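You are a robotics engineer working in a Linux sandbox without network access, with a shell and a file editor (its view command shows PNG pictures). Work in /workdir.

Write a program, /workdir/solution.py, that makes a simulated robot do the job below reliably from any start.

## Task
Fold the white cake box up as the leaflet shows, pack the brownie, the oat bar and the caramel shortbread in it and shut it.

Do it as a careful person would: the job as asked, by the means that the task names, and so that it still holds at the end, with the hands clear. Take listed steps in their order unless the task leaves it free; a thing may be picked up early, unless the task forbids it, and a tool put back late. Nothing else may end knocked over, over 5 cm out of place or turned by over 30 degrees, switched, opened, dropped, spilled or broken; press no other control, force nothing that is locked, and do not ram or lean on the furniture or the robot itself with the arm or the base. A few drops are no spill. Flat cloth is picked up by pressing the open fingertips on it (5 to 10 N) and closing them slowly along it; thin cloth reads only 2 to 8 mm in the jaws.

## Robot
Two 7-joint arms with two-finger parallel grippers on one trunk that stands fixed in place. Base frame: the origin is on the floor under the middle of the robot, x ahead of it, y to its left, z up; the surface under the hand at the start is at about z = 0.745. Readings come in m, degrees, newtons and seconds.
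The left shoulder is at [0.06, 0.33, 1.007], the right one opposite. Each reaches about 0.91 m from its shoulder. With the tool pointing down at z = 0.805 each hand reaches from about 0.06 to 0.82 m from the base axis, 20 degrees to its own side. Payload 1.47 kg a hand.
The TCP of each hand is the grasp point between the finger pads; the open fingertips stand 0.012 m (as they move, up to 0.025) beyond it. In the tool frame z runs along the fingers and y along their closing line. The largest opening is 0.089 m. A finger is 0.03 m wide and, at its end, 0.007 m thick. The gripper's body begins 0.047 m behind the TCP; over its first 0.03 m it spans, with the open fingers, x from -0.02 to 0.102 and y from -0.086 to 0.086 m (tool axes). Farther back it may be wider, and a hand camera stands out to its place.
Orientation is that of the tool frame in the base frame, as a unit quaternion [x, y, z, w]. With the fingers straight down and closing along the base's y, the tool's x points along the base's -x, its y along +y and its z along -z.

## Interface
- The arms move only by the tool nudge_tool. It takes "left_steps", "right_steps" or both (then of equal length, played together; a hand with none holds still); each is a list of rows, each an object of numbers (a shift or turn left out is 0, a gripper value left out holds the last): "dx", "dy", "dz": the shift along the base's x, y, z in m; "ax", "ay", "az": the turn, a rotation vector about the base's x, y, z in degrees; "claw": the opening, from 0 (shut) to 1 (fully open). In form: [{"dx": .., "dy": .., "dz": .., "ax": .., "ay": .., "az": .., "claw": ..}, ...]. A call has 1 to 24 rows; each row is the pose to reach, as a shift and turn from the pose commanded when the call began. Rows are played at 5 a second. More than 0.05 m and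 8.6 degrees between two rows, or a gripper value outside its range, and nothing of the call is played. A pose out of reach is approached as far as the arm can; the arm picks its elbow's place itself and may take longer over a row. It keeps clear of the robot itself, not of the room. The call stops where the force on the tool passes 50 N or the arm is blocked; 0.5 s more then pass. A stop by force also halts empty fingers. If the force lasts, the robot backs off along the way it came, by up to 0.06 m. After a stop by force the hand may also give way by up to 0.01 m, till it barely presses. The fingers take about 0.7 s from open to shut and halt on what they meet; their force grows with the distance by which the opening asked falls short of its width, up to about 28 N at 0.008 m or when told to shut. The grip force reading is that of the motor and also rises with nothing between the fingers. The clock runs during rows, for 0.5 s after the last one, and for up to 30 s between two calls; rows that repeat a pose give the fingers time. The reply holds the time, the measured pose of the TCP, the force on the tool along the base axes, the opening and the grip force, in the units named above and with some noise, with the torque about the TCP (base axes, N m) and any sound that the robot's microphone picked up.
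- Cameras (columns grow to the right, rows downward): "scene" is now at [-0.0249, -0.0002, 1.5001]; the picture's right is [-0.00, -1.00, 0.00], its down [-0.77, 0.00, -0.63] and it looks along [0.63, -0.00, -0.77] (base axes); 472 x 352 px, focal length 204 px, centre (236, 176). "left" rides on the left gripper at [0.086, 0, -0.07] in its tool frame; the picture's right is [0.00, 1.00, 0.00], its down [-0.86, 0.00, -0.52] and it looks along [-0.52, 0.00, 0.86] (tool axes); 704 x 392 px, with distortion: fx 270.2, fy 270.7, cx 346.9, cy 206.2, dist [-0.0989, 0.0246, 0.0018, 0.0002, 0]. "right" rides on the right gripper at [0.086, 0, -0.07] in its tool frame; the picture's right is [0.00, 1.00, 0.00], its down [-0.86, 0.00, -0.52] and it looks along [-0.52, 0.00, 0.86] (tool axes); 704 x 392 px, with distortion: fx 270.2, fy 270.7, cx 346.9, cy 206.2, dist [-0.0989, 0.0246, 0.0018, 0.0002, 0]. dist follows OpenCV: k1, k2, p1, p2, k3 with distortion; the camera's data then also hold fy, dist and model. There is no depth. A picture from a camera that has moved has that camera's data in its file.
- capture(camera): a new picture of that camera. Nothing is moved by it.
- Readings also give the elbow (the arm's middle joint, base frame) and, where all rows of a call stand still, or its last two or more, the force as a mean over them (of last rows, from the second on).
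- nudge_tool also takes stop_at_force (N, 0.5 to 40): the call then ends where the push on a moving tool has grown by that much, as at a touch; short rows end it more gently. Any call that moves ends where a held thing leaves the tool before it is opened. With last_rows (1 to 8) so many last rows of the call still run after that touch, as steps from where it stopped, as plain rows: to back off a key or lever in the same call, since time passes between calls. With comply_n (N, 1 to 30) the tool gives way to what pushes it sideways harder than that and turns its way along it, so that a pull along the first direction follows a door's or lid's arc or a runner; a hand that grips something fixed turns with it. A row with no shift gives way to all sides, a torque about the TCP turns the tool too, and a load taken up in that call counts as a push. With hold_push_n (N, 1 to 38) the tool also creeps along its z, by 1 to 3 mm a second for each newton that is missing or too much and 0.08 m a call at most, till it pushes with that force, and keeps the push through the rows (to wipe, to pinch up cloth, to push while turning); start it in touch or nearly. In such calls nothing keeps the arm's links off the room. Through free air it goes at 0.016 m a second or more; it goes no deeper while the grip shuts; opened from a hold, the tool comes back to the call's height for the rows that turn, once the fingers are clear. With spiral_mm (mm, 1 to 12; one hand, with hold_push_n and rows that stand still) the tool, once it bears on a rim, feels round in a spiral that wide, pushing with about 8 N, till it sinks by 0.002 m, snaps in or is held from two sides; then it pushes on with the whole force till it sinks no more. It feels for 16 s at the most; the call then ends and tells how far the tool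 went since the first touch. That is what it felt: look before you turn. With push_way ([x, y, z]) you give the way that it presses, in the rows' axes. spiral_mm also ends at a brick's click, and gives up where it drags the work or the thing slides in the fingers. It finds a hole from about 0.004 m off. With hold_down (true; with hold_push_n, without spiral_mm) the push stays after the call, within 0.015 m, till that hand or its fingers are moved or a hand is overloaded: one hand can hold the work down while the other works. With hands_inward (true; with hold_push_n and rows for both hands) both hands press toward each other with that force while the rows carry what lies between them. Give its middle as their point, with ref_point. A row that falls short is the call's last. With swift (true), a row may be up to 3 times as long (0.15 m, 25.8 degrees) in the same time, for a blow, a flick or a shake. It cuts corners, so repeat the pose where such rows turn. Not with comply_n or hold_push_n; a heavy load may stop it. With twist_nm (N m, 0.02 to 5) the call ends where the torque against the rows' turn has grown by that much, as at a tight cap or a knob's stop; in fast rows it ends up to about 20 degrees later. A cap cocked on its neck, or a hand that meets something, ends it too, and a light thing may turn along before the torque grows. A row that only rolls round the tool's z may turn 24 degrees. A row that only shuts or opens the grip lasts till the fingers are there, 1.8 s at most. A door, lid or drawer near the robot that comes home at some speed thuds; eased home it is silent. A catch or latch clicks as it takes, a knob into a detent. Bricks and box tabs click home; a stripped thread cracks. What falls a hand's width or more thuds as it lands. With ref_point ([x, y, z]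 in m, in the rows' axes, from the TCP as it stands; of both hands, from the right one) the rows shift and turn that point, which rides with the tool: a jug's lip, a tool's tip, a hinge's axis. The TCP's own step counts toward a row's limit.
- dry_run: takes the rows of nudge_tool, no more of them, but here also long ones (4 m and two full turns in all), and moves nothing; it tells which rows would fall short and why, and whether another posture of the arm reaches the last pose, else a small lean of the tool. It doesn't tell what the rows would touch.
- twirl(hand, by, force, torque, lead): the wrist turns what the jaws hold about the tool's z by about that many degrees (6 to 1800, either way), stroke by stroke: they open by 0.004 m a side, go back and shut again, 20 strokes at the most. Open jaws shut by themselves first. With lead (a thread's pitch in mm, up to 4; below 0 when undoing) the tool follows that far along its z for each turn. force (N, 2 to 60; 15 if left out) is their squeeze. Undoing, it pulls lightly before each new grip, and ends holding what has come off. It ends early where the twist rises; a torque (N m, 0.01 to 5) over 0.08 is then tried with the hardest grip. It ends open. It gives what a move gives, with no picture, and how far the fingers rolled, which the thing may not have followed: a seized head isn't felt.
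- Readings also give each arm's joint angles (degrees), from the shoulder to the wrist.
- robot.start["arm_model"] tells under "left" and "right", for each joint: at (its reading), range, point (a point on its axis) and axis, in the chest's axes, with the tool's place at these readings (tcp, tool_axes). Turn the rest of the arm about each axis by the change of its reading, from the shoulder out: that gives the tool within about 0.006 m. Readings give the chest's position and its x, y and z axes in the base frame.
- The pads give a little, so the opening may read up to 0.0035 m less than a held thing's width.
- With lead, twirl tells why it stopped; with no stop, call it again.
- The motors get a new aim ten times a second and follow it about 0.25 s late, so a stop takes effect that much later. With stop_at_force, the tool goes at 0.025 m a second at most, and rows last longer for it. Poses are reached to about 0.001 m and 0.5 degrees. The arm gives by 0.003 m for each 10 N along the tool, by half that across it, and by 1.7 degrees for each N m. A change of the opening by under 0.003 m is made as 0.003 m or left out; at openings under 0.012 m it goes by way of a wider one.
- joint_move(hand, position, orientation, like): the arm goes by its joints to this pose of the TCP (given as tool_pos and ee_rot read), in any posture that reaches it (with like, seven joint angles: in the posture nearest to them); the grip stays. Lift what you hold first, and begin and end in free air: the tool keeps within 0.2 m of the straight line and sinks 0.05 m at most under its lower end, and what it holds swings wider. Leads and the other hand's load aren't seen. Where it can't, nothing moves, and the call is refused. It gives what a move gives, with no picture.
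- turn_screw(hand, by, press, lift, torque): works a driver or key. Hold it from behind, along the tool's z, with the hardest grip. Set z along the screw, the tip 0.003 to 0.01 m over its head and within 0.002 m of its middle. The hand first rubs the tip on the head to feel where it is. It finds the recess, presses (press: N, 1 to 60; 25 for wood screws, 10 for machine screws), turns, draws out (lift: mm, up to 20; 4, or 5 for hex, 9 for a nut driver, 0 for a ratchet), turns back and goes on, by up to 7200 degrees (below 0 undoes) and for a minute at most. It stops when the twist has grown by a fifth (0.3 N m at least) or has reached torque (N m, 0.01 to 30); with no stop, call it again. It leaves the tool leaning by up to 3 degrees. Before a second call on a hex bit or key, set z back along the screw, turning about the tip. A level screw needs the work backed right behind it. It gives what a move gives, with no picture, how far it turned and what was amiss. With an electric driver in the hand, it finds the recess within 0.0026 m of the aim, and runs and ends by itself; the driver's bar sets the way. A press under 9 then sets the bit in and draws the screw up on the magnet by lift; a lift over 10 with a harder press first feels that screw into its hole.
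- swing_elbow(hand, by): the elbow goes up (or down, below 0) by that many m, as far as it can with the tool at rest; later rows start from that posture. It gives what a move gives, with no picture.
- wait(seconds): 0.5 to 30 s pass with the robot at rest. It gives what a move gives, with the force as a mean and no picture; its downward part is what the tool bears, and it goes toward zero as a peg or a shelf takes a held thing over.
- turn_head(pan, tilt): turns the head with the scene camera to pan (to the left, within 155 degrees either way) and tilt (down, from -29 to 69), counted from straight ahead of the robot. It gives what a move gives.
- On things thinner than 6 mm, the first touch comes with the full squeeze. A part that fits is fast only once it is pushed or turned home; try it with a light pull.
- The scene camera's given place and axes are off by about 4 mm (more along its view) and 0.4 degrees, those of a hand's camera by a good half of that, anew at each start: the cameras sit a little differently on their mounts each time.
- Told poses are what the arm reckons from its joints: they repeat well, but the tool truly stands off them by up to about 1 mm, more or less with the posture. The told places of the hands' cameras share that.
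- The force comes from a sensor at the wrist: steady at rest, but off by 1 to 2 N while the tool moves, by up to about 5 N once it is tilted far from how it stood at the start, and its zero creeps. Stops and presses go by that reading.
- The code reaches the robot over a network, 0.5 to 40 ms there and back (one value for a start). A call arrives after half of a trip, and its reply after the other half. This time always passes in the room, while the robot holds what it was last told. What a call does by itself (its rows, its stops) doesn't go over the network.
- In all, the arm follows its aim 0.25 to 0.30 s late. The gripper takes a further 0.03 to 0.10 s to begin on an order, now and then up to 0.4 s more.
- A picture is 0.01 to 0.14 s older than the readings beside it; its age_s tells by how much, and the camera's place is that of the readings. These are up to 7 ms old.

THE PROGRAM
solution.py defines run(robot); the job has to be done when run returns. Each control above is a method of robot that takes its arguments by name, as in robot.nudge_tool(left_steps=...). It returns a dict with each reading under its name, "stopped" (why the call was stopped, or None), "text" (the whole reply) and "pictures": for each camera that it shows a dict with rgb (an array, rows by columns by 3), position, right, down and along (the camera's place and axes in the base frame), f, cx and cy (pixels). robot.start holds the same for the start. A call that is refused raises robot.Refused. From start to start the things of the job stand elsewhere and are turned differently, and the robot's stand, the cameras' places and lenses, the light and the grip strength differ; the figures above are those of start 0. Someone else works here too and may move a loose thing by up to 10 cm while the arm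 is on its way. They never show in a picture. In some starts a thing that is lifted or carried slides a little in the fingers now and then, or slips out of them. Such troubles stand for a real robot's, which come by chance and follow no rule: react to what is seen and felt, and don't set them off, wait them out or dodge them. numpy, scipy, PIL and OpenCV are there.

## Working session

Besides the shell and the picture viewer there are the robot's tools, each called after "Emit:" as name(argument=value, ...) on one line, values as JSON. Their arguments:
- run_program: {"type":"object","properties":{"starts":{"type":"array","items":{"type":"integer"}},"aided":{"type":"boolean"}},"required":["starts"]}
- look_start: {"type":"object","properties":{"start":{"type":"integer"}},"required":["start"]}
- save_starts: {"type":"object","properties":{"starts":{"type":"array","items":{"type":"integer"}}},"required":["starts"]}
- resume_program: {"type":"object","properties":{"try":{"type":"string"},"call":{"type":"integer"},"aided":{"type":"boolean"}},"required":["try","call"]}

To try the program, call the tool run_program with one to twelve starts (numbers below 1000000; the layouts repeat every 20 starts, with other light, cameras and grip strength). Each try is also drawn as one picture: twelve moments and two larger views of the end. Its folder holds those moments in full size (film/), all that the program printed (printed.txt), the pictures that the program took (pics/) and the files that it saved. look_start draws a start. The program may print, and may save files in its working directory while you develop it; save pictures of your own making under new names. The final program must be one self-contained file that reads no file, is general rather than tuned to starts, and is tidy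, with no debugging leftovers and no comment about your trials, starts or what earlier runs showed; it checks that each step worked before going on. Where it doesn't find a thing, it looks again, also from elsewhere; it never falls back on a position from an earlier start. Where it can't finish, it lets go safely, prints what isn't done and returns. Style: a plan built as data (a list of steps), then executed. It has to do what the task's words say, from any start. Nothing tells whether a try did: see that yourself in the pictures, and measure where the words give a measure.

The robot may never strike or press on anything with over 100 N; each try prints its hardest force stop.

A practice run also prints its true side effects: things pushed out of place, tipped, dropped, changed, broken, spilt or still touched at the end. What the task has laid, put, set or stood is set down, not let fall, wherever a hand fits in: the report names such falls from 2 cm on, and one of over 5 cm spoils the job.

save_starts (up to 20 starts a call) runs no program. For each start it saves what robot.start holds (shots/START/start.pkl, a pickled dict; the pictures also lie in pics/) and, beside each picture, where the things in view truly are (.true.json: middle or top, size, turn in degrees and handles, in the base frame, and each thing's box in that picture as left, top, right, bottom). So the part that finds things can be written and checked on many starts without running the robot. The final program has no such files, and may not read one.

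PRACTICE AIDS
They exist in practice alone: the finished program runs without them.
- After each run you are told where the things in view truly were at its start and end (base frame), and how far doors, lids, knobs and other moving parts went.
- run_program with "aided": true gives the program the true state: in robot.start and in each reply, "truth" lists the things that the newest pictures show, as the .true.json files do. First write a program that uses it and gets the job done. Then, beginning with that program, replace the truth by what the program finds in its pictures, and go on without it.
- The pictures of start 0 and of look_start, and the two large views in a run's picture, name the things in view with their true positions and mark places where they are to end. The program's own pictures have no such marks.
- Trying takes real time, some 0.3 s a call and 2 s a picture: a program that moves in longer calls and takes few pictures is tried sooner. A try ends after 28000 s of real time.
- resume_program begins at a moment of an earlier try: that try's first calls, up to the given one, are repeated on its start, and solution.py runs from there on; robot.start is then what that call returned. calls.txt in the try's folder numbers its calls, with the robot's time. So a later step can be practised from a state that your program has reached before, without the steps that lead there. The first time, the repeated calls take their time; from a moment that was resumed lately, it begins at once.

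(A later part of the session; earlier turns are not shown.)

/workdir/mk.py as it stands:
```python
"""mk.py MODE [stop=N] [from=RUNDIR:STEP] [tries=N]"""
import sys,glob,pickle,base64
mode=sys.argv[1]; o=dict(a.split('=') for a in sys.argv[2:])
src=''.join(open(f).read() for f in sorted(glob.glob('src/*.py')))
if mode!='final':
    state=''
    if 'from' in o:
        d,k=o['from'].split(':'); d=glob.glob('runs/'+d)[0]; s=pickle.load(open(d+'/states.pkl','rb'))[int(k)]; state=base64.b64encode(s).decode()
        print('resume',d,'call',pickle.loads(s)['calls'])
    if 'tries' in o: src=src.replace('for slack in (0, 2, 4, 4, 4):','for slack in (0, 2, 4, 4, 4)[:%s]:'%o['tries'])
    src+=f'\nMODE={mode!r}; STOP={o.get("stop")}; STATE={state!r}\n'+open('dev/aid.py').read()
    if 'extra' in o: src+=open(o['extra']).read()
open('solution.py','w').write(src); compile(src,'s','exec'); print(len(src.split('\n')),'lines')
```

```bash
cd /workdir && cat src/h_fold*
```

```text
# ---------------------------------------------------------------- bringing the box to the work place

SIDE = {-1: "near", 1: "far"}
WIDE_LOOK = {"left": (Aim(np.array([470.0, 400.0, 1020.0]), down(90), 0.0), [-10, 0, 0, 110, 0, 70, 80]),
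             "right": (Aim(np.array([470.0, -300.0, 1020.0]), down(-90), 0.0), [10, 0, 0, 110, 0, 70, 100])}
SLIDE_LEAN = {"left": turn("x", -10) * down(0), "right": turn("x", 10) * down(0)}
DRAG_PINS = {"left": Pin("left", (0, 0), turn("x", -10) * down(90), 8), "right": Pin("right", (0, 0), turn("x", 10) * down(-90), 8)}


def over_blank(job, z, pose=None):
    return {hand: job.at(point + UP * z, SLIDE_LEAN[hand], pose=pose) for hand, point in zip(HANDS, SLIDE_POINTS)}


def together(stages):
    return {hand: [stage[hand] for stage in stages] for hand in HANDS}


def stand_back(job, ahead=0):
    for hand, (pose, posture) in WIDE_LOOK.items():
        start = job.aims[hand]
        job.go(hand, [shifted(start, (UP + 0.4 * unit(SHOULDER[hand] - start.position)) * max(1000 - start.position[2], 0))])
        job.jump(hand, shifted(pose, (ahead, 0, 0)), posture)


def survey(job):
    """Find the blank from afar and from above, and map the table round it."""
    job.move({hand: [job.aims[hand]._replace(width=0.0)] for hand in HANDS})
    views = job.views("left", "right")
    for ahead in (0, 90, -70):
        stand_back(job, ahead)
        views += job.views(*CAMERAS)
        if job.find_blank(views):
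            job.move(together([over_blank(job, 170)]))
            views += job.views("left", "right")
            if job.find_blank(views):
                break
        views = []
    else:
        raise Trouble("the blank is not found")
    job.table = Table(views, job.box)


def slide_blank(job):
    """Slide the flat blank under both hands' fingertips to where both arms reach all round it."""
    goal = job.table.best_place(FOLDING_PRINT)
    for _ in range(6):
        job.move(together([over_blank(job, 70)]))
        job.look()
        if (np.abs(job.pose - goal) < (7, 10, 3)).all():
            job.work_place = goal
            return
        way = job.table.way(job.pose, goal + np.clip(0.6 * (goal - job.pose), (-14, -20, -7), (14, 20, 7)))
        job.move(together([over_blank(job, 70), over_blank(job, 12)]))
        job.move(together([over_blank(job, 0)]), 3)
        job.move(together([over_blank(job, 0, pose) for pose in [job.pose] * 3 + list(way)]), 10, hold_push_n=7, push_way=[0, 0, -1])
        for hand in HANDS:
            job.ease_off(hand, 70)
            job.settle(hand)
        job.box.update(zip(POSE, job.pose + 0.75 * (way[-1] - job.pose)))
    raise Trouble("the blank does not slide to the work place")


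def astray(job):
    return (job.work_place - job.pose) * (1, 1, 0)


def drag_box(job):
    """Drag the half-made box by its floor to the work place."""
    for tolerance in (15, 15, 25, 35):
        if np.linalg.norm(astray(job)) < tolerance:
            return
        pin = DRAG_PINS["left" if job.box["y"] > 250 else "right"]
        job.pin(pin)
        job.go(pin.hand, [shifted(job.aims[pin.hand], astray(job))], 8)
        job.box.update(zip(POSE, job.pose + 0.8 * astray(job)))
        job.unpin()
        job.look()
    raise Trouble("the box does not slide to the work place")


def slide_tray(job):
    """Bring the tray to where its lid can be worked."""
    job.work_place = job.table.best_place(CLOSING_PRINT)
    drag_box(job)


# ---------------------------------------------------------------- folding

SIDE_PINS = {1: Pin("right", (0, -15), turn("x", 20) * down(-90), 26), -1: Pin("left", (0, 15), turn("x", -28) * down(90), 26)}
FRONT_PIN = Pin("left", (0, 60), turn("x", -20) * down(90), 24)
BACK_PIN = Pin("right", (38, -52), turn("y", 6) * turn("x", 11) * down(-90), 15)
LID_PIN = Pin("right", (0, 25), turn("x", 28) * down(0), 29)
RAISED = {"front wall": 38, "wall top": 4, "inner wall": 27}


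def polar(angle, along, across=0.0):
    return along * cs(angle) + across * cs(angle - 90)


class Stroke:
    """Moves of a shut hand's narrow face in the upright plane across a crease: outward from it, and up."""

    FACE = (-15, 0, 0)

    def __init__(self, job, hand, crease, way):
        self.job, self.hand, self.crease = job, hand, np.r_[crease, 0]
        self.axes = np.array([np.r_[cs(way), 0], UP])
        self.rotation = turn("z", way) * turn("y", 1.5) * down(0)

    def at(self, point):
        return self.job.at(self.crease + point @ self.axes, self.rotation, 0, self.FACE)

    def go(self, points, step=35.0, **options):
        self.job.go(self.hand, [self.at(point) for point in points], step, **options)

    def where(self):
        return self.axes @ (self.job.tip(self.hand, self.FACE) - self.crease)

    def felt(self):
        return self.axes @ self.job.force(self.hand)

    def braced(self, points, force, step):
        """Go through points while the hand that holds down leans outward by this much more."""
        job, holder = self.job, self.job.pinned.hand
        lean = give(holder, job.aims[holder], turn("z", job.box["yaw"]).apply(self.axes[0] * force))
        job.move({self.hand: [self.at(point) for point in points], holder: [shifted(job.aims[holder], lean)] * len(points)}, step)

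    def lift(self, flap, length, force, angle):
        """Press on a flat flap's edge and take it up by friction. Gives the edge's distance, or None if it is up and free."""
        for _ in range(3):
            self.go([(length + 6, 70), (length + 6, 20)])
            if self.job.go(self.hand, [self.at((length + 6, 5))], 5, stop_at_force=8):
                raise Trouble(f"something lies beside the {flap}")
            self.go([(length + 6, -2.5), (length - 2, -3)], 2)
            floor, loaded = self.where()[1], np.array([length - 2 - force / 3, -4])
            self.braced([loaded], force / 2, 1.5)
            for _ in range(4):
                push, bearing = self.felt()
                if abs(force - push) < force / 12 and 1 < bearing < 5:
                    break
                loaded += np.clip((push - force) / 1.6, -5, 5), np.clip((bearing - 3) / 2.5, -2, 2)
                self.go([loaded], 1)
            reach = self.where()[0]
            slack = loaded - (reach, floor - 1.5)
            self.go([polar(a, reach) + (0, floor) + slack * (1 + min(a, 20) / 150, 1) for a in np.linspace(0, angle, 13)], 20)
            if np.linalg.norm(self.felt()) > 3:
                return reach
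            self.drop(length, force)
            self.go([(length + 6, 70)])
            self.job.look({flap: angle / 4})
            if self.job.box[flap] > 8:
                return None
        raise Trouble(f"the {flap} slips off the fingers")

    def drop(self, length, force):
        self.braced([(length + 5, self.where()[1] - 6)], -force / 2, 5)


def fold_side(job, side):
    """Lift a side, push it upright and work its crease until it stays there."""
    pin, flap = SIDE_PINS[side], SIDE[side] + " side"
    hand = "left" if side > 0 else "right"
    stroke = Stroke(job, hand, (side * 86.5, pin.point[1]), 90 - side * 90)
    job.unpin()
    job.travel(hand, job.at((side * 60, side * 170, 120), stroke.rotation), stroke.at((57, 100)))
    job.pin(pin, (side * 3, 0))
    rise = [(polar(a, 51.5, 1.5)[0] - 4, min(39.5, 51.5 * cs(a)[1] - 6.2)) for a in range(14, 91, 10)]
    if job.box[flap] < 8 and stroke.lift(flap, 51.5, 14.5, 34):
        stroke.drop(51.5, 14.5)
    stroke.crease[1] = side * 20
    stroke.go([(57.5, 20), (57.5, 2)], 10)
    stroke.go([(47.2, 2)] + rise[:3], 4)
    stroke.rotation = turn("x", -side * 10) * stroke.rotation
    stroke.go(rise[3:], 6.5)

    def on(angle):
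        return polar(angle, 40, 1.5) + (0, 1.5)

    deepest = on(159) - (0, 5)
    for _ in range(3):
        stroke.go([on(a) for a in range(80, 141, 12)] + [(on(140) + deepest) / 2, deepest], 10)
        for _ in range(3):
            missing = on(159) - stroke.where()
            if missing[1] > -1:
                break
            deepest = deepest + missing * (1, 1.1)
            stroke.go([deepest], 2)
        stroke.go([on(a) for a in range(140, 60, -12)], 15)
    stroke.go([(20, 100)])


def span(start, end, step=8):
    return np.linspace(start, end, int(abs(end - start) / step) + 2)[1:]


def fold_ear(job, side, end):
    """Grip an ear from above and turn it far in, a few times, so that it stays square."""
    hand, pin, cycles = ("left", BACK_PIN, 4) if end > 0 else ("right", FRONT_PIN, 3)
    upright, flap = np.array([side * 0.035, 0, 1]), np.array([0.0, end, 0.0])
    rest = job.box[SIDE[side] + (" back ear" if end > 0 else " front ear")]
    first, wide = (rest, 40) if rest > 30 else (max(rest, -25), 80)

    def at(angle, width=0.0, above=0.0):
        twist = turn(unit(upright) * side * end, angle)
        point = np.array([side * 86.5, end * 88.2, 1.5]) + upright * (33 + above) + twist.apply(flap * 46)
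        return job.at(point, twist * aim(-upright, -side * flap), width)

    if job.pinned is not pin:
        job.unpin()
        job.travel(hand, job.at((-60, end * 170, 120), down(0)))
    job.pin(pin, (0, end * 3))
    job.travel(hand, at(first, wide, 70))
    job.go(hand, [at(first, wide * share) for share in (1, 0.75, 0.5, 0.25, 0.05, 0, 0)], 15)
    for start in [first] + [86] * (cycles - 1):
        job.go(hand, [at(a) for a in (*span(start, 160), *span(160, 86))])
    job.go(hand, [at(86, 10), at(86, 20), at(86, 24), at(86, 24, 75)])


def raise_front_wall(job):
    """Curl the inner wall up, grip it and swing the front wall upright with it."""
    def holding(wall, pitch, width=0.0, out=26.0, aside=0.0):
        reach, z = polar(wall, 51.2) + polar(wall + 8, 6.6) + polar(pitch, out, aside)
        return job.at((0, -91.5 - reach, 1.5 + z), turn("x", 90 - pitch) * down(0), width)

    def slope():
        return sum(job.box[name] for name in RAISED)

    curl = Stroke(job, "right", (0, -146), -90)
    job.pin(FRONT_PIN, (0, -3))
    if slope() < 18:
        job.travel("right", curl.at((60, 110)))
        job.unwind()
        job.look()
        if curl.lift("inner wall", 54, 13, 60):
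            curl.drop(54, 13)
        curl.go([(60, 110)])
        job.look({"inner wall": 26})
        if slope() < 18:
            raise Trouble("the inner wall does not stay up")
    wall, pitch = job.box["front wall"], max(slope(), 58)
    aside = 0.45 * (pitch - slope())
    job.travel("right", holding(wall, pitch, 46, 120, aside))
    job.go("right", [holding(wall, pitch, 46 * share, 26 + 6 * share, aside * share) for share in (1, 0.8, 0.6, 0.4, 0.2, 0, 0, 0)], 15)
    if not 1.5 < job.measured("right").width < 6:
        raise Trouble("the jaws do not hold the inner wall")
    job.go("right", [holding(a, np.interp(a, (0, 40), (66, 102))) for a in (*span(wall, 87, 6), *span(87, 40))])
    job.go("right", [holding(40, 76, width) for width in (0, 10, 20, 30)] + [holding(40, 76, 30, 85)], 20)
    job.travel("right", curl.at((0, 130)))


def roll_front_wall(job):
    """Roll the inner wall over the ears between the open jaws, pinch it to the wall and press its tabs home."""
    def jaws(inner, outer, z, lean=30):
        width = (outer - inner) / cs(lean)[0]
        return job.at((35, -91.5 - inner, z), turn("x", lean) * down(0), width, (0, -width / 2, 0))

    def on_inner_wall(wall, bend, off=0.0):
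        reach, z = polar(wall, 51.2) + polar(wall + 10, 6.6) + polar(wall + bend, 35, 5) + (3 + off, -2)
        return jaws(reach, reach + 52, max(z, 66))

    def tucking(angle):
        inner, z = (-2, 60) - 36 * cs(angle) - angle / 15
        return jaws(inner, np.interp(angle, (10, 40), (12, 1.5)), z, np.interp(angle, (15, 55), (30, 0)))

    def pinching(width):
        return job.at((38, -88.5, 13), turn("y", 12) * down(0), width)

    if job.box["front wall"] < 25:
        raise_front_wall(job)
        job.look(RAISED)
    job.pin(FRONT_PIN, (0, -2))
    wall, bend = job.box["front wall"], job.box["wall top"] + job.box["inner wall"]
    ready = on_inner_wall(wall, bend, 16)
    job.travel("right", shifted(ready, -70 * ready.rotation.apply(UP)))
    job.go("right", [ready], 15)
    job.go("right", [on_inner_wall(a, max(bend + 10, 50)) for a in span(wall, 90, 10)] + [on_inner_wall(90, 85)], 6)
    job.box["inner wall"] = 60
    if job.go("right", [tucking(a) for a in range(10, 91, 10)], 2, stop_at_force=22):
        raise Trouble("the inner wall jams")
    job.go("right", [jaws(-8.1, 1.5, 18, 0)._replace(width=0)] * 3)
    for _ in range(3):
        opening = max(job.measured("right").width + 3, 16)
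        job.go("right", [job.at((35, -88.5, 19), down(0), opening), pinching(opening)], 2)
        job.grip("right", 0, 0, 0)
        if 7 < job.measured("right").width < 11.5:
            break
    else:
        raise Trouble("the jaws do not hold the rolled wall")
    job.box["y"] += job.tip("right")[1] + 88.7
    job.go("right", [pinching(16)._replace(width=0)], 2)
    job.unpin()
    presser = turn("y", -15) * turn("x", -20) * down(90)
    job.go("left", [job.at((-55, 0, 90), presser), job.at((-55, -82, 80), presser)], 20)
    job.go("left", [job.at((-55, -82, 60), presser)], 3)
    job.clicks = 0
    for force in (15, 25, 35):
        job.press("left", -UP * force)
    for width in (3, 6, 8, 0, 3, 6, 8, 10):
        if job.clicks < 2:
            job.grip("right", width, width, width)
    job.ease_off("left", 40)
    job.go("left", [job.at((-50, 90, 110), presser)])
    job.grip("right", 12, 16, 20, 30, 40)
    job.go("right", [shifted(job.aims["right"], UP * 100)], 20)
    if job.clicks < 2:
        raise Trouble("the tabs have not clicked home")


def lid_frame(wall, lid):
    """For these angles of back wall and lid: the lid's crease, the way along the lid, and its inner normal."""
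    return np.r_[0, polar(wall, 51) + (91.6, 1.5)], np.r_[0, cs(wall + lid)], np.r_[0, cs(wall + lid + 90)]


def on_tuck(job, wall, lid, tuck, width=0.0, out=22.0, pull=0.0):
    crease, along, normal = lid_frame(wall, lid)
    flap = cs(tuck) @ np.array([along, normal])
    return job.at(crease + along * (174 + pull) + flap * out, aim(-flap, np.array([1, 0, 0])), width)


def lift_lid(job):
    """Lift the lid by its end until it stays high enough to be gripped."""
    stroke = Stroke(job, "left", (0, 142.6), 90)
    job.travel("left", stroke.at((223.5, 120)))
    job.pin(LID_PIN, (0, 1))
    reach = job.box["lid"] < 8 and stroke.lift("lid", 218.5, 9, 22)
    if reach:
        stroke.go([polar(a, reach - depth) for a, depth in ((26, 5), (30, 4), (34, 3), (38, 2), (42, 1))], 10)
        stroke.go([polar(a, reach + 3) - (0, 6) for a in (36, 28, 20)] + [(reach + 15, 60), (reach + 15, 130)], 25)


def raise_back_wall(job):
    """Take the lid by its tuck and swing the back wall upright with it, twice."""
    job.pin(LID_PIN, (0, -2))
    wall, lid = job.box["back wall"], job.box["lid"]
    tuck = max(0, 30 - wall - lid)
    job.travel("left", on_tuck(job, wall, lid, tuck, 60, 80))
    job.go("left", [on_tuck(job, wall, lid, tuck, width) for width in (60, 45, 30, 15, 3, 0, 0)], 20)
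    for angles in ((*span(wall, 20, 5), *span(20, 99, 10), *span(99, 32, 10)), (*span(32, 99, 10), *span(99, 32, 10))):
        job.go("left", [on_tuck(job, a, 12, max(0, tuck - a), pull=3) for a in angles])
    job.go("left", [on_tuck(job, 32, 12, 0, width) for width in (10, 20, 40, 60)] + [on_tuck(job, 32, 12, 0, 60, 80)])


def fold_wing(job, side):
    """Twist a wing over, then pinch it flat on the lid so that it stays square."""
    job.pin(LID_PIN, (side * 3.5, 0))
    crease, along, normal = lid_frame(job.box["back wall"], job.box["lid"])
    flap, wing = np.array([side, 0.0, 0.0]), SIDE[side] + " wing"
    rest = job.box[wing]

    def tool(tilt):
        return aim(-cs(tilt) @ np.array([along, flap]), flap)

    def gripping(angle, width=0.0, tilt=14, out=36, up=134):
        twist = turn(np.cross(flap, normal), angle)
        return job.at(crease + along * up + flap * 81.7 + twist.apply(flap * out), twist * tool(tilt), width)

    def jaws(out, front, back):
        point = crease + along * 141 + flap * out + normal * (front + back) / 2
        return job.at(point, tool(np.interp(out, (65, 112), (22, 8))), front - back, Stroke.FACE)

    def pressing(angle):
        out, front = polar(angle, np.interp(angle, (100, 140), (32, 36)), 1.5)
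        return jaws(81.7 + out, front - np.interp(angle, (90, 170), (2, 0)), -1.5 - np.interp(angle, (105, 128), (12, 0)))

    rolls = [turn(along, angle) * aim(-along, np.array([1.0, 0, 0])) for angle in range(0, -91 + side * 90, -60)]
    job.travel("left", job.at(crease + along * 255 + (60, 0, 0), rolls[0], 60))
    job.go("left", [job.at(crease + along * 255 + roll.apply([120, 0, 0]) * (1, 0, 0), roll, 60) for roll in rolls])
    if rest < 50:
        job.go("left", [gripping(rest, 60, 0, 40, 200)] + [gripping(rest, width) for width in (60, 45, 30, 15, 3, 0, 0)], 20)
        job.go("left", [gripping(a) for a in (*span(rest, 126), *span(126, 63))] + [gripping(63, w) for w in (10, 20, 30)]
               + [gripping(63, 30, 10, 45, 180), gripping(0, 44, 5, 50, 180)])
        job.look({wing: 61, "back wall": job.box["back wall"], "lid": job.box["lid"]})
        crease, along, normal = lid_frame(job.box["back wall"], job.box["lid"])
    job.go("left", [jaws(114, 26, -14)], 20)
    job.go("left", [pressing(a) for a in range(70, 131, 10)], 6)
    job.go("left", [pressing(a) for a in range(140, 171, 10)] + [jaws(46, 1.5, 1.5)] * 3, 3)
    pinched = job.measured("left").width < 10
    job.go("left", [pressing(a) for a in range(160, 69, -10)], 8)
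    job.go("left", [jaws(114, 26, -14), job.at(crease + along * 190 + flap * 120, tool(0), 43),
                    job.at(crease + along * 255 + flap * 100, tool(0), 43)])
    if not pinched:
        raise Trouble(f"the {wing} is not pinched flat")


def fold_tuck(job):
    """Twist the tuck over."""
    job.pin(LID_PIN)
    wall, lid, rest = (job.box[name] for name in ("back wall", "lid", "tuck"))
    job.travel("left", on_tuck(job, wall, lid, rest, 60, 96))
    job.go("left", [on_tuck(job, wall, lid, rest, width, 24) for width in (60, 45, 30, 15, 3, 0, 0)], 20)
    job.go("left", [on_tuck(job, wall, lid, a, 0, 24, 1) for a in (*span(rest, 106, 6), *span(106, 50, 6))])
    job.go("left", [on_tuck(job, wall, lid, 50, width, 24) for width in (10, 20, 40)] + [on_tuck(job, wall, lid, 50, 40, 90)])
    job.travel("left", job.at((0, 330, 250), turn("x", -30) * down(0)))
    job.unpin()
```

```bash
cd /workdir && python3 mk.py final && cp solution.py /tmp/final_b.py && awk '{ if (length($0)>140) print FILENAME": "FNR": "length($0)}' solution.py; python3 -m pyflakes solution.py 2>&1 | head; tail -5 solution.py
```

```text
1557 lines
python3.13: No module named pyflakes
        if not carry_out(job, step):
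            job.let_go()
            print("Not done:", "; ".join(step.name for step in PLAN[number:]))
            return
    print("The cakes are packed and the box is shut.")
```

Emit:
run_program(starts=[400,401,402,403,404,405,406,407,408,409,410,411])

```text
start 400: the program ran to its end; ended at 799 s after 477 calls; force stops 0; side effects: none; picture: runs/089_start400/film.png
truly, at the start (base frame, m): white cake box middle [0.584, 0.096, 0.746], turned 20.0 degrees; brownie middle [0.57, -0.277, 0.765], turned -58.0 degrees; white cake box inside top [0.583, 0.098, 0.748], turned 20.0 degrees; oat bar middle [0.65, -0.235, 0.764], turned -65.0 degrees; caramel shortbread middle [0.73, -0.193, 0.764], turned -60.0 degrees; white cake box left back ear middle [0.439, 0.168, 0.746], turned to 0.0 degrees (shut 90.0, open 0.0); white cake box left side middle [0.478, 0.058, 0.746], turned to 0.0 degrees (shut 90.0, open 0.0); white cake box back wall middle [0.544, 0.206, 0.746], turned to -0.0 degrees (shut 90.0, open 0.0); white cake box left lid wing middle [0.409, 0.28, 0.746], turned to 0.0 degrees (shut 90.0, open 0.0); white cake box lid middle [0.506, 0.312, 0.746], turned to 0.0 degrees (shut 90.0, open 0.0); white cake box left front ear middle [0.518, -0.053, 0.746], turned to -0.0 degrees (shut 90.0, open 0.0); serving slate middle [0.65, -0.235, 0.749], turned -62.0 degrees; white cake box right back ear middle [0.649, 0.244, 0.746], turned to 0.0 degrees (shut 90.0, open 0.0); white cake box front wall middle [0.624, -0.014, 0.746], turned to -0.0 degrees (shut 90.0, open 0.0); white cake box right side middle [0.689, 0.134, 0.746], turned to 0.0 degrees (shut 90.0, open 0.0); white cake box right lid wing middle [0.601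, 0.349, 0.746], turned to 0.0 degrees (shut 90.0, open 0.0)
truly, at the end (base frame, m): white cake box middle [0.481, 0.147, 0.746], turned 2.0 degrees; white cake box wall top middle [0.484, 0.059, 0.798], turned to 80.7 degrees (shut 90.0, open 0.0); white cake box front wall middle [0.484, 0.055, 0.772], turned to 89.5 degrees (shut 90.0, open 0.0); white cake box lid flap middle [0.484, 0.066, 0.775], turned to 88.1 degrees (shut 90.0, open 0.0); white cake box inner wall middle [0.484, 0.062, 0.773], turned to 98.4 degrees (shut 90.0, open 0.0); white cake box back wall middle [0.478, 0.239, 0.772], turned to 88.6 degrees (shut 90.0, open 0.0); white cake box right front ear middle [0.542, 0.061, 0.772], turned to 89.6 degrees (shut 90.0, open 0.0); white cake box right back ear middle [0.537, 0.237, 0.772], turned to 89.5 degrees (shut 90.0, open 0.0); white cake box lid middle [0.481, 0.153, 0.797], turned to 91.8 degrees (shut 90.0, open 0.0); white cake box left lid wing middle [0.399, 0.147, 0.777], turned to 90.2 degrees (shut 90.0, open 0.0); white cake box right lid wing middle [0.563, 0.153, 0.777], turned to 90.5 degrees (shut 90.0, open 0.0); white cake box right side middle [0.568, 0.15, 0.772], turned to 89.3 degrees (shut 90.0, open 0.0); white cake box left side middle [0.395, 0.144, 0.772], turned to 89.3 degrees (shut 90.0, open 0.0); serving slate middle [0.65, -0.235, 0.749], turned -62.0 degrees; cake box leaflet middle [0.878, 0.213, 0.878], turned -77.0 degrees
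truly, parts that move: white cake box left back ear turns from 90 (shut) to 0 (open) degrees: 0 at the start, -78.5 to 172 on the way, 91.4 at the end; white cake box left side turns from 90 (shut) to 0 (open) degrees: 0 at the start, -1.7 to 161.2 on the way, 89.3 at the end; white cake box back wall turns from 90 (shut) to 0 (open) degrees: -0 at the start, -0.7 to 90.5 on the way, 88.6 at the end; white cake box left lid wing turns from 90 (shut) to 0 (open) degrees: 0 at the start, -0.1 to 172 on the way, 90.2 at the end; white cake box lid turns from 90 (shut) to 0 (open) degrees: 0 at the start, -0.5 to 91.8 on the way, 91.8 at the end; white cake box left front ear turns from 90 (shut) to 0 (open) degrees: -0 at the start, -78.6 to 157.5 on the way, 89.7 at the end; white cake box right back ear turns from 90 (shut) to 0 (open) degrees: 0 at the start, -77.2 to 90.5 on the way, 89.5 at the end; white cake box front wall turns from 90 (shut) to 0 (open) degrees: -0 at the start, -0.1 to 90.6 on the way, 89.5 at the end
fold the near back ear in: the near back ear stands at -58 degrees
The cakes are packed and the box is shut.

start 401: the program ran to its end; ended at 756 s after 462 calls; force stops 0; side effects: none; picture: runs/089_start401/film.png
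truly, at the start (base frame, m): white cake box middle [0.571, 0.164, 0.746], turned -14.0 degrees; brownie middle [0.643, -0.114, 0.765], turned 159.0 degrees; white cake box inside top [0.572, 0.166, 0.748], turned -14.0 degrees; oat bar middle [0.605, -0.196, 0.764], turned 152.0 degrees; caramel shortbread middle [0.567, -0.278, 0.764], turned 157.0 degrees; white cake box left side middle [0.463, 0.192, 0.746], turned to 0.0 degrees (shut 90.0, open 0.0); serving slate middle [0.605, -0.196, 0.749], turned 155.0 degrees; white cake box left back ear middle [0.492, 0.305, 0.746], turned to 0.0 degrees (shut 90.0, open 0.0); white cake box left front ear middle [0.434, 0.078, 0.746], turned to -0.0 degrees (shut 90.0, open 0.0); white cake box inner wall middle [0.528, -0.005, 0.746], turned to 0.0 degrees (shut 90.0, open 0.0); white cake box back wall middle [0.601, 0.278, 0.746], turned to -0.0 degrees (shut 90.0, open 0.0); white cake box front wall middle [0.542, 0.051, 0.746], turned to -0.0 degrees (shut 90.0, open 0.0); white cake box wall top middle [0.535, 0.023, 0.746], turned to -0.0 degrees (shut 90.0, open 0.0); white cake box left lid wing middle [0.531, 0.415, 0.746], turned to 0.0 degrees (shut 90.0, open 0.0); white cake box right side middle [0.68, 0.136, 0.746], turned to 0.0 degrees (shut 90.0, open 0.0); white cake box lid middle [0.628, 0.386, 0.746], turned to 0.0 degrees (shut 90.0, open 0.0)
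truly, at the end (base frame, m): white cake box middle [0.484, 0.15, 0.746], turned 0.0 degrees; white cake box wall top middle [0.484, 0.061, 0.798], turned to 79.4 degrees (shut 90.0, open 0.0); white cake box back wall middle [0.485, 0.241, 0.772], turned to 90.0 degrees (shut 90.0, open 0.0); white cake box lid flap middle [0.484, 0.068, 0.776], turned to 89.9 degrees (shut 90.0, open 0.0); white cake box front wall middle [0.484, 0.058, 0.772], turned to 89.5 degrees (shut 90.0, open 0.0); white cake box inner wall middle [0.484, 0.065, 0.774], turned to 99.6 degrees (shut 90.0, open 0.0); white cake box right front ear middle [0.541, 0.061, 0.772], turned to 89.6 degrees (shut 90.0, open 0.0); white cake box right back ear middle [0.543, 0.238, 0.772], turned to 89.6 degrees (shut 90.0, open 0.0); white cake box lid middle [0.484, 0.155, 0.797], turned to 90.3 degrees (shut 90.0, open 0.0); white cake box left lid wing middle [0.402, 0.152, 0.777], turned to 90.5 degrees (shut 90.0, open 0.0); white cake box right lid wing middle [0.566, 0.151, 0.777], turned to 90.8 degrees (shut 90.0, open 0.0); white cake box left side middle [0.397, 0.15, 0.772], turned to 89.2 degrees (shut 90.0, open 0.0); white cake box right side middle [0.571, 0.149, 0.772], turned to 89.2 degrees (shut 90.0, open 0.0); serving slate middle [0.605, -0.196, 0.749], turned 155.0 degrees; cake box leaflet middle [0.882, 0.111, 0.878], turned -88.0 degrees
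truly, parts that move: white cake box left side turns from 90 (shut) to 0 (open) degrees: 0 at the start, -0.3 to 161.3 on the way, 89.2 at the end; white cake box left back ear turns from 90 (shut) to 0 (open) degrees: 0 at the start, -78.8 to 155 on the way, 89.6 at the end; white cake box left front ear turns from 90 (shut) to 0 (open) degrees: -0 at the start, -78.8 to 157.8 on the way, 89.6 at the end; white cake box inner wall turns from 90 (shut) to 0 (open) degrees: 0 at the start, 0 to 125.6 on the way, 99.6 at the end; white cake box back wall turns from 90 (shut) to 0 (open) degrees: -0 at the start, -0.5 to 90.5 on the way, 90 at the end; white cake box front wall turns from 90 (shut) to 0 (open) degrees: -0 at the start, -0.1 to 90.6 on the way, 89.5 at the end; white cake box wall top turns from 90 (shut) to 0 (open) degrees: -0 at the start, -0 to 81.6 on the way, 79.4 at the end; white cake box left lid wing turns from 90 (shut) to 0 (open) degrees: 0 at the start, -0.1 to 172 on the way, 90.5 at the end
The cakes are packed and the box is shut.

start 402: the program ran to its end; ended at 746 s after 457 calls; force stops 0; side effects: none; picture: runs/089_start402/film.png
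truly, at the start (base frame, m): white cake box middle [0.518, 0.152, 0.746], turned -1.0 degrees; brownie middle [0.614, -0.191, 0.765], turned 131.0 degrees; white cake box inside top [0.518, 0.153, 0.748], turned -1.0 degrees; oat bar middle [0.542, -0.245, 0.764], turned 124.0 degrees; caramel shortbread middle [0.469, -0.298, 0.764], turned 129.0 degrees; white cake box left side middle [0.406, 0.154, 0.746], turned to 0.0 degrees (shut 90.0, open 0.0); white cake box left front ear middle [0.403, 0.036, 0.746], turned to -0.0 degrees (shut 90.0, open 0.0); white cake box left back ear middle [0.408, 0.271, 0.746], turned to 0.0 degrees (shut 90.0, open 0.0); white cake box front wall middle [0.515, 0.034, 0.746], turned to -0.0 degrees (shut 90.0, open 0.0); white cake box back wall middle [0.52, 0.269, 0.746], turned to -0.0 degrees (shut 90.0, open 0.0); white cake box wall top middle [0.515, 0.005, 0.746], turned to -0.0 degrees (shut 90.0, open 0.0); serving slate middle [0.542, -0.245, 0.749], turned 127.0 degrees; white cake box inner wall middle [0.514, -0.023, 0.746], turned to 0.0 degrees (shut 90.0, open 0.0); white cake box right side middle [0.63, 0.149, 0.746], turned to 0.0 degrees (shut 90.0, open 0.0); white cake box right front ear middle [0.627, 0.032, 0.746], turned to -0.0 degrees (shut 90.0, open 0.0); white cake box right back ear middle [0.632, 0.266, 0.746], turned to 0.0 degrees (shut 90.0, open 0.0)
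truly, at the end (base frame, m): white cake box middle [0.481, 0.142, 0.746], turned 0.0 degrees; white cake box wall top middle [0.481, 0.054, 0.798], turned to 80.0 degrees (shut 90.0, open 0.0); white cake box back wall middle [0.482, 0.234, 0.772], turned to 90.0 degrees (shut 90.0, open 0.0); white cake box front wall middle [0.481, 0.05, 0.772], turned to 89.5 degrees (shut 90.0, open 0.0); white cake box inner wall middle [0.481, 0.058, 0.774], turned to 99.1 degrees (shut 90.0, open 0.0); white cake box lid flap middle [0.481, 0.061, 0.775], turned to 89.6 degrees (shut 90.0, open 0.0); white cake box right front ear middle [0.538, 0.053, 0.772], turned to 89.6 degrees (shut 90.0, open 0.0); white cake box right back ear middle [0.54, 0.23, 0.772], turned to 89.6 degrees (shut 90.0, open 0.0); white cake box lid middle [0.481, 0.147, 0.797], turned to 90.6 degrees (shut 90.0, open 0.0); white cake box left lid wing middle [0.399, 0.145, 0.777], turned to 90.2 degrees (shut 90.0, open 0.0); white cake box right lid wing middle [0.563, 0.144, 0.777], turned to 91.5 degrees (shut 90.0, open 0.0); white cake box left side middle [0.394, 0.143, 0.772], turned to 89.3 degrees (shut 90.0, open 0.0); white cake box right side middle [0.568, 0.142, 0.772], turned to 89.3 degrees (shut 90.0, open 0.0); serving slate middle [0.542, -0.245, 0.749], turned 127.0 degrees; cake box leaflet middle [0.856, 0.161, 0.878], turned -94.0 degrees
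truly, parts that move: white cake box left side turns from 90 (shut) to 0 (open) degrees: 0 at the start, 0 to 161.3 on the way, 89.3 at the end; white cake box left front ear turns from 90 (shut) to 0 (open) degrees: -0 at the start, -78.8 to 156.2 on the way, 89.6 at the end; white cake box left back ear turns from 90 (shut) to 0 (open) degrees: 0 at the start, -78.8 to 155.7 on the way, 89.6 at the end; white cake box front wall turns from 90 (shut) to 0 (open) degrees: -0 at the start, -0.1 to 90.5 on the way, 89.5 at the end; white cake box back wall turns from 90 (shut) to 0 (open) degrees: -0 at the start, -0.8 to 90.5 on the way, 90 at the end; white cake box wall top turns from 90 (shut) to 0 (open) degrees: -0 at the start, -0 to 82 on the way, 80 at the end; white cake box inner wall turns from 90 (shut) to 0 (open) degrees: 0 at the start, 0 to 124.5 on the way, 99.1 at the end; white cake box right side turns from 90 (shut) to 0 (open) degrees: 0 at the start, 0 to 160.8 on the way, 89.3 at the end
The cakes are packed and the box is shut.

start 403: the program ran to its end; ended at 754 s after 458 calls; force stops 0; side effects: none; picture: runs/089_start403/film.png
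truly, at the start (base frame, m): white cake box middle [0.443, 0.097, 0.746], turned 36.0 degrees; brownie middle [0.623, -0.229, 0.765], turned 77.0 degrees; white cake box inside top [0.442, 0.099, 0.748], turned 36.0 degrees; oat bar middle [0.537, -0.203, 0.764], turned 70.0 degrees; caramel shortbread middle [0.451, -0.177, 0.764], turned 75.0 degrees; white cake box right side middle [0.533, 0.164, 0.746], turned to -0.0 degrees (shut 90.0, open 0.0); white cake box back wall middle [0.374, 0.191, 0.746], turned to -0.0 degrees (shut 90.0, open 0.0); white cake box left side middle [0.353, 0.03, 0.746], turned to 0.0 degrees (shut 90.0, open 0.0); serving slate middle [0.537, -0.203, 0.749], turned 73.0 degrees; white cake box right back ear middle [0.464, 0.258, 0.746], turned to 0.0 degrees (shut 90.0, open 0.0); white cake box front wall middle [0.513, 0.003, 0.746], turned to -0.0 degrees (shut 90.0, open 0.0); white cake box left back ear middle [0.284, 0.125, 0.746], turned to 0.0 degrees (shut 90.0, open 0.0); white cake box wall top middle [0.53, -0.02, 0.746], turned to -0.0 degrees (shut 90.0, open 0.0); white cake box right front ear middle [0.603, 0.069, 0.746], turned to -0.0 degrees (shut 90.0, open 0.0); white cake box left front ear middle [0.423, -0.064, 0.746], turned to -0.0 degrees (shut 90.0, open 0.0); white cake box inner wall middle [0.547, -0.043, 0.746], turned to -0.0 degrees (shut 90.0, open 0.0)
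truly, at the end (base frame, m): white cake box middle [0.479, 0.144, 0.746], turned 1.0 degrees; white cake box wall top middle [0.481, 0.056, 0.798], turned to 77.9 degrees (shut 90.0, open 0.0); white cake box lid flap middle [0.481, 0.063, 0.776], turned to 90.2 degrees (shut 90.0, open 0.0); white cake box back wall middle [0.477, 0.236, 0.772], turned to 90.0 degrees (shut 90.0, open 0.0); white cake box front wall middle [0.481, 0.053, 0.772], turned to 89.6 degrees (shut 90.0, open 0.0); white cake box inner wall middle [0.481, 0.06, 0.774], turned to 101.1 degrees (shut 90.0, open 0.0); white cake box right front ear middle [0.538, 0.057, 0.772], turned to 89.6 degrees (shut 90.0, open 0.0); white cake box right back ear middle [0.536, 0.234, 0.772], turned to 89.6 degrees (shut 90.0, open 0.0); white cake box lid middle [0.479, 0.149, 0.797], turned to 90.0 degrees (shut 90.0, open 0.0); white cake box left lid wing middle [0.397, 0.144, 0.778], turned to 90.5 degrees (shut 90.0, open 0.0); white cake box right lid wing middle [0.561, 0.148, 0.778], turned to 90.5 degrees (shut 90.0, open 0.0); white cake box left side middle [0.392, 0.143, 0.772], turned to 89.2 degrees (shut 90.0, open 0.0); white cake box right side middle [0.566, 0.146, 0.772], turned to 89.2 degrees (shut 90.0, open 0.0); serving slate middle [0.537, -0.203, 0.749], turned 73.0 degrees; cake box leaflet middle [0.808, 0.145, 0.878], turned -93.0 degrees
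truly, parts that move: white cake box right side turns from 90 (shut) to 0 (open) degrees: -0 at the start, -0 to 160.5 on the way, 89.2 at the end; white cake box back wall turns from 90 (shut) to 0 (open) degrees: -0 at the start, -0.4 to 90.5 on the way, 90 at the end; white cake box left side turns from 90 (shut) to 0 (open) degrees: 0 at the start, 0 to 161 on the way, 89.2 at the end; white cake box right back ear turns from 90 (shut) to 0 (open) degrees: 0 at the start, -76.2 to 90 on the way, 89.6 at the end; white cake box front wall turns from 90 (shut) to 0 (open) degrees: -0 at the start, -0.1 to 90.5 on the way, 89.6 at the end; white cake box left back ear turns from 90 (shut) to 0 (open) degrees: 0 at the start, -77.6 to 156.9 on the way, 89.6 at the end; white cake box wall top turns from 90 (shut) to 0 (open) degrees: -0 at the start, -0 to 80 on the way, 77.9 at the end; white cake box right front ear turns from 90 (shut) to 0 (open) degrees: -0 at the start, -76.2 to 90.6 on the way, 89.6 at the end
The cakes are packed and the box is shut.

start 404: the program ran to its end; ended at 745 s after 465 calls; force stops 0; side effects: none; picture: runs/089_start404/film.png
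truly, at the start (base frame, m): white cake box middle [0.561, 0.169, 0.746], turned 14.0 degrees; brownie middle [0.553, -0.327, 0.765], turned -3.0 degrees; white cake box inside top [0.56, 0.171, 0.748], turned 14.0 degrees; oat bar middle [0.565, -0.238, 0.764], turned -10.0 degrees; caramel shortbread middle [0.577, -0.149, 0.764], turned -5.0 degrees; serving slate middle [0.565, -0.238, 0.749], turned -7.0 degrees; white cake box left side middle [0.452, 0.142, 0.746], turned to 0.0 degrees (shut 90.0, open 0.0); white cake box left front ear middle [0.481, 0.028, 0.746], turned to -0.0 degrees (shut 90.0, open 0.0); white cake box left back ear middle [0.424, 0.256, 0.746], turned to 0.0 degrees (shut 90.0, open 0.0); white cake box inner wall middle [0.603, 0.0, 0.746], turned to 0.0 degrees (shut 90.0, open 0.0); white cake box front wall middle [0.589, 0.056, 0.746], turned to -0.0 degrees (shut 90.0, open 0.0); white cake box wall top middle [0.596, 0.028, 0.746], turned to -0.0 degrees (shut 90.0, open 0.0); white cake box back wall middle [0.532, 0.283, 0.746], turned to -0.0 degrees (shut 90.0, open 0.0); white cake box left lid wing middle [0.406, 0.37, 0.746], turned to 0.0 degrees (shut 90.0, open 0.0)
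truly, at the end (base frame, m): white cake box middle [0.487, 0.146, 0.746], turned 0.0 degrees; white cake box wall top middle [0.487, 0.057, 0.798], turned to 81.8 degrees (shut 90.0, open 0.0); white cake box back wall middle [0.488, 0.238, 0.772], turned to 89.1 degrees (shut 90.0, open 0.0); white cake box lid flap middle [0.487, 0.065, 0.778], turned to 89.6 degrees (shut 90.0, open 0.0); white cake box front wall middle [0.487, 0.054, 0.772], turned to 89.5 degrees (shut 90.0, open 0.0); white cake box inner wall middle [0.487, 0.061, 0.773], turned to 97.3 degrees (shut 90.0, open 0.0); white cake box right back ear middle [0.546, 0.234, 0.772], turned to 89.5 degrees (shut 90.0, open 0.0); white cake box right front ear middle [0.544, 0.057, 0.772], turned to 89.6 degrees (shut 90.0, open 0.0); white cake box lid middle [0.487, 0.151, 0.798], turned to 90.3 degrees (shut 90.0, open 0.0); white cake box left lid wing middle [0.406, 0.148, 0.778], turned to 90.7 degrees (shut 90.0, open 0.0); white cake box right lid wing middle [0.569, 0.147, 0.778], turned to 90.8 degrees (shut 90.0, open 0.0); white cake box left side middle [0.4, 0.146, 0.772], turned to 89.2 degrees (shut 90.0, open 0.0); white cake box right side middle [0.574, 0.145, 0.772], turned to 89.2 degrees (shut 90.0, open 0.0); serving slate middle [0.565, -0.238, 0.749], turned -7.0 degrees; cake box leaflet middle [0.872, 0.146, 0.878], turned -80.0 degrees
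truly, parts that move: white cake box left side turns from 90 (shut) to 0 (open) degrees: 0 at the start, -0.6 to 161.1 on the way, 89.2 at the end; white cake box left front ear turns from 90 (shut) to 0 (open) degrees: -0 at the start, -77.8 to 157 on the way, 89.6 at the end; white cake box left back ear turns from 90 (shut) to 0 (open) degrees: 0 at the start, -77.8 to 156.1 on the way, 90 at the end; white cake box inner wall turns from 90 (shut) to 0 (open) degrees: 0 at the start, 0 to 126.4 on the way, 97.3 at the end; white cake box front wall turns from 90 (shut) to 0 (open) degrees: -0 at the start, -0.1 to 90.6 on the way, 89.5 at the end; white cake box wall top turns from 90 (shut) to 0 (open) degrees: -0 at the start, -0 to 84 on the way, 81.8 at the end; white cake box back wall turns from 90 (shut) to 0 (open) degrees: -0 at the start, -0.6 to 90.5 on the way, 89.1 at the end; white cake box left lid wing turns from 90 (shut) to 0 (open) degrees: 0 at the start, -0.3 to 172 on the way, 90.7 at the end
The cakes are packed and the box is shut.

start 405: the program ran to its end; ended at 767 s after 493 calls; force stops 0; side effects: none; picture: runs/089_start405/film.png
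truly, at the start (base frame, m): white cake box middle [0.513, 0.194, 0.746], turned -4.0 degrees; brownie middle [0.553, -0.257, 0.765], turned 11.0 degrees; white cake box inside top [0.513, 0.196, 0.748], turned -4.0 degrees; oat bar middle [0.543, -0.167, 0.764], turned 4.0 degrees; caramel shortbread middle [0.532, -0.078, 0.764], turned 9.0 degrees; white cake box left side middle [0.401, 0.202, 0.746], turned to 0.0 degrees (shut 90.0, open 0.0); white cake box left front ear middle [0.393, 0.084, 0.746], turned to -0.0 degrees (shut 90.0, open 0.0); white cake box front wall middle [0.505, 0.077, 0.746], turned to -0.0 degrees (shut 90.0, open 0.0); white cake box left back ear middle [0.41, 0.318, 0.746], turned to 0.0 degrees (shut 90.0, open 0.0); white cake box wall top middle [0.503, 0.048, 0.746], turned to -0.0 degrees (shut 90.0, open 0.0); white cake box back wall middle [0.521, 0.311, 0.746], turned to -0.0 degrees (shut 90.0, open 0.0); serving slate middle [0.543, -0.167, 0.749], turned 7.0 degrees; white cake box inner wall middle [0.501, 0.02, 0.746], turned to 0.0 degrees (shut 90.0, open 0.0); white cake box right side middle [0.625, 0.186, 0.746], turned to 0.0 degrees (shut 90.0, open 0.0); white cake box right front ear middle [0.617, 0.069, 0.746], turned to -0.0 degrees (shut 90.0, open 0.0); white cake box right back ear middle [0.633, 0.303, 0.746], turned to 0.0 degrees (shut 90.0, open 0.0)
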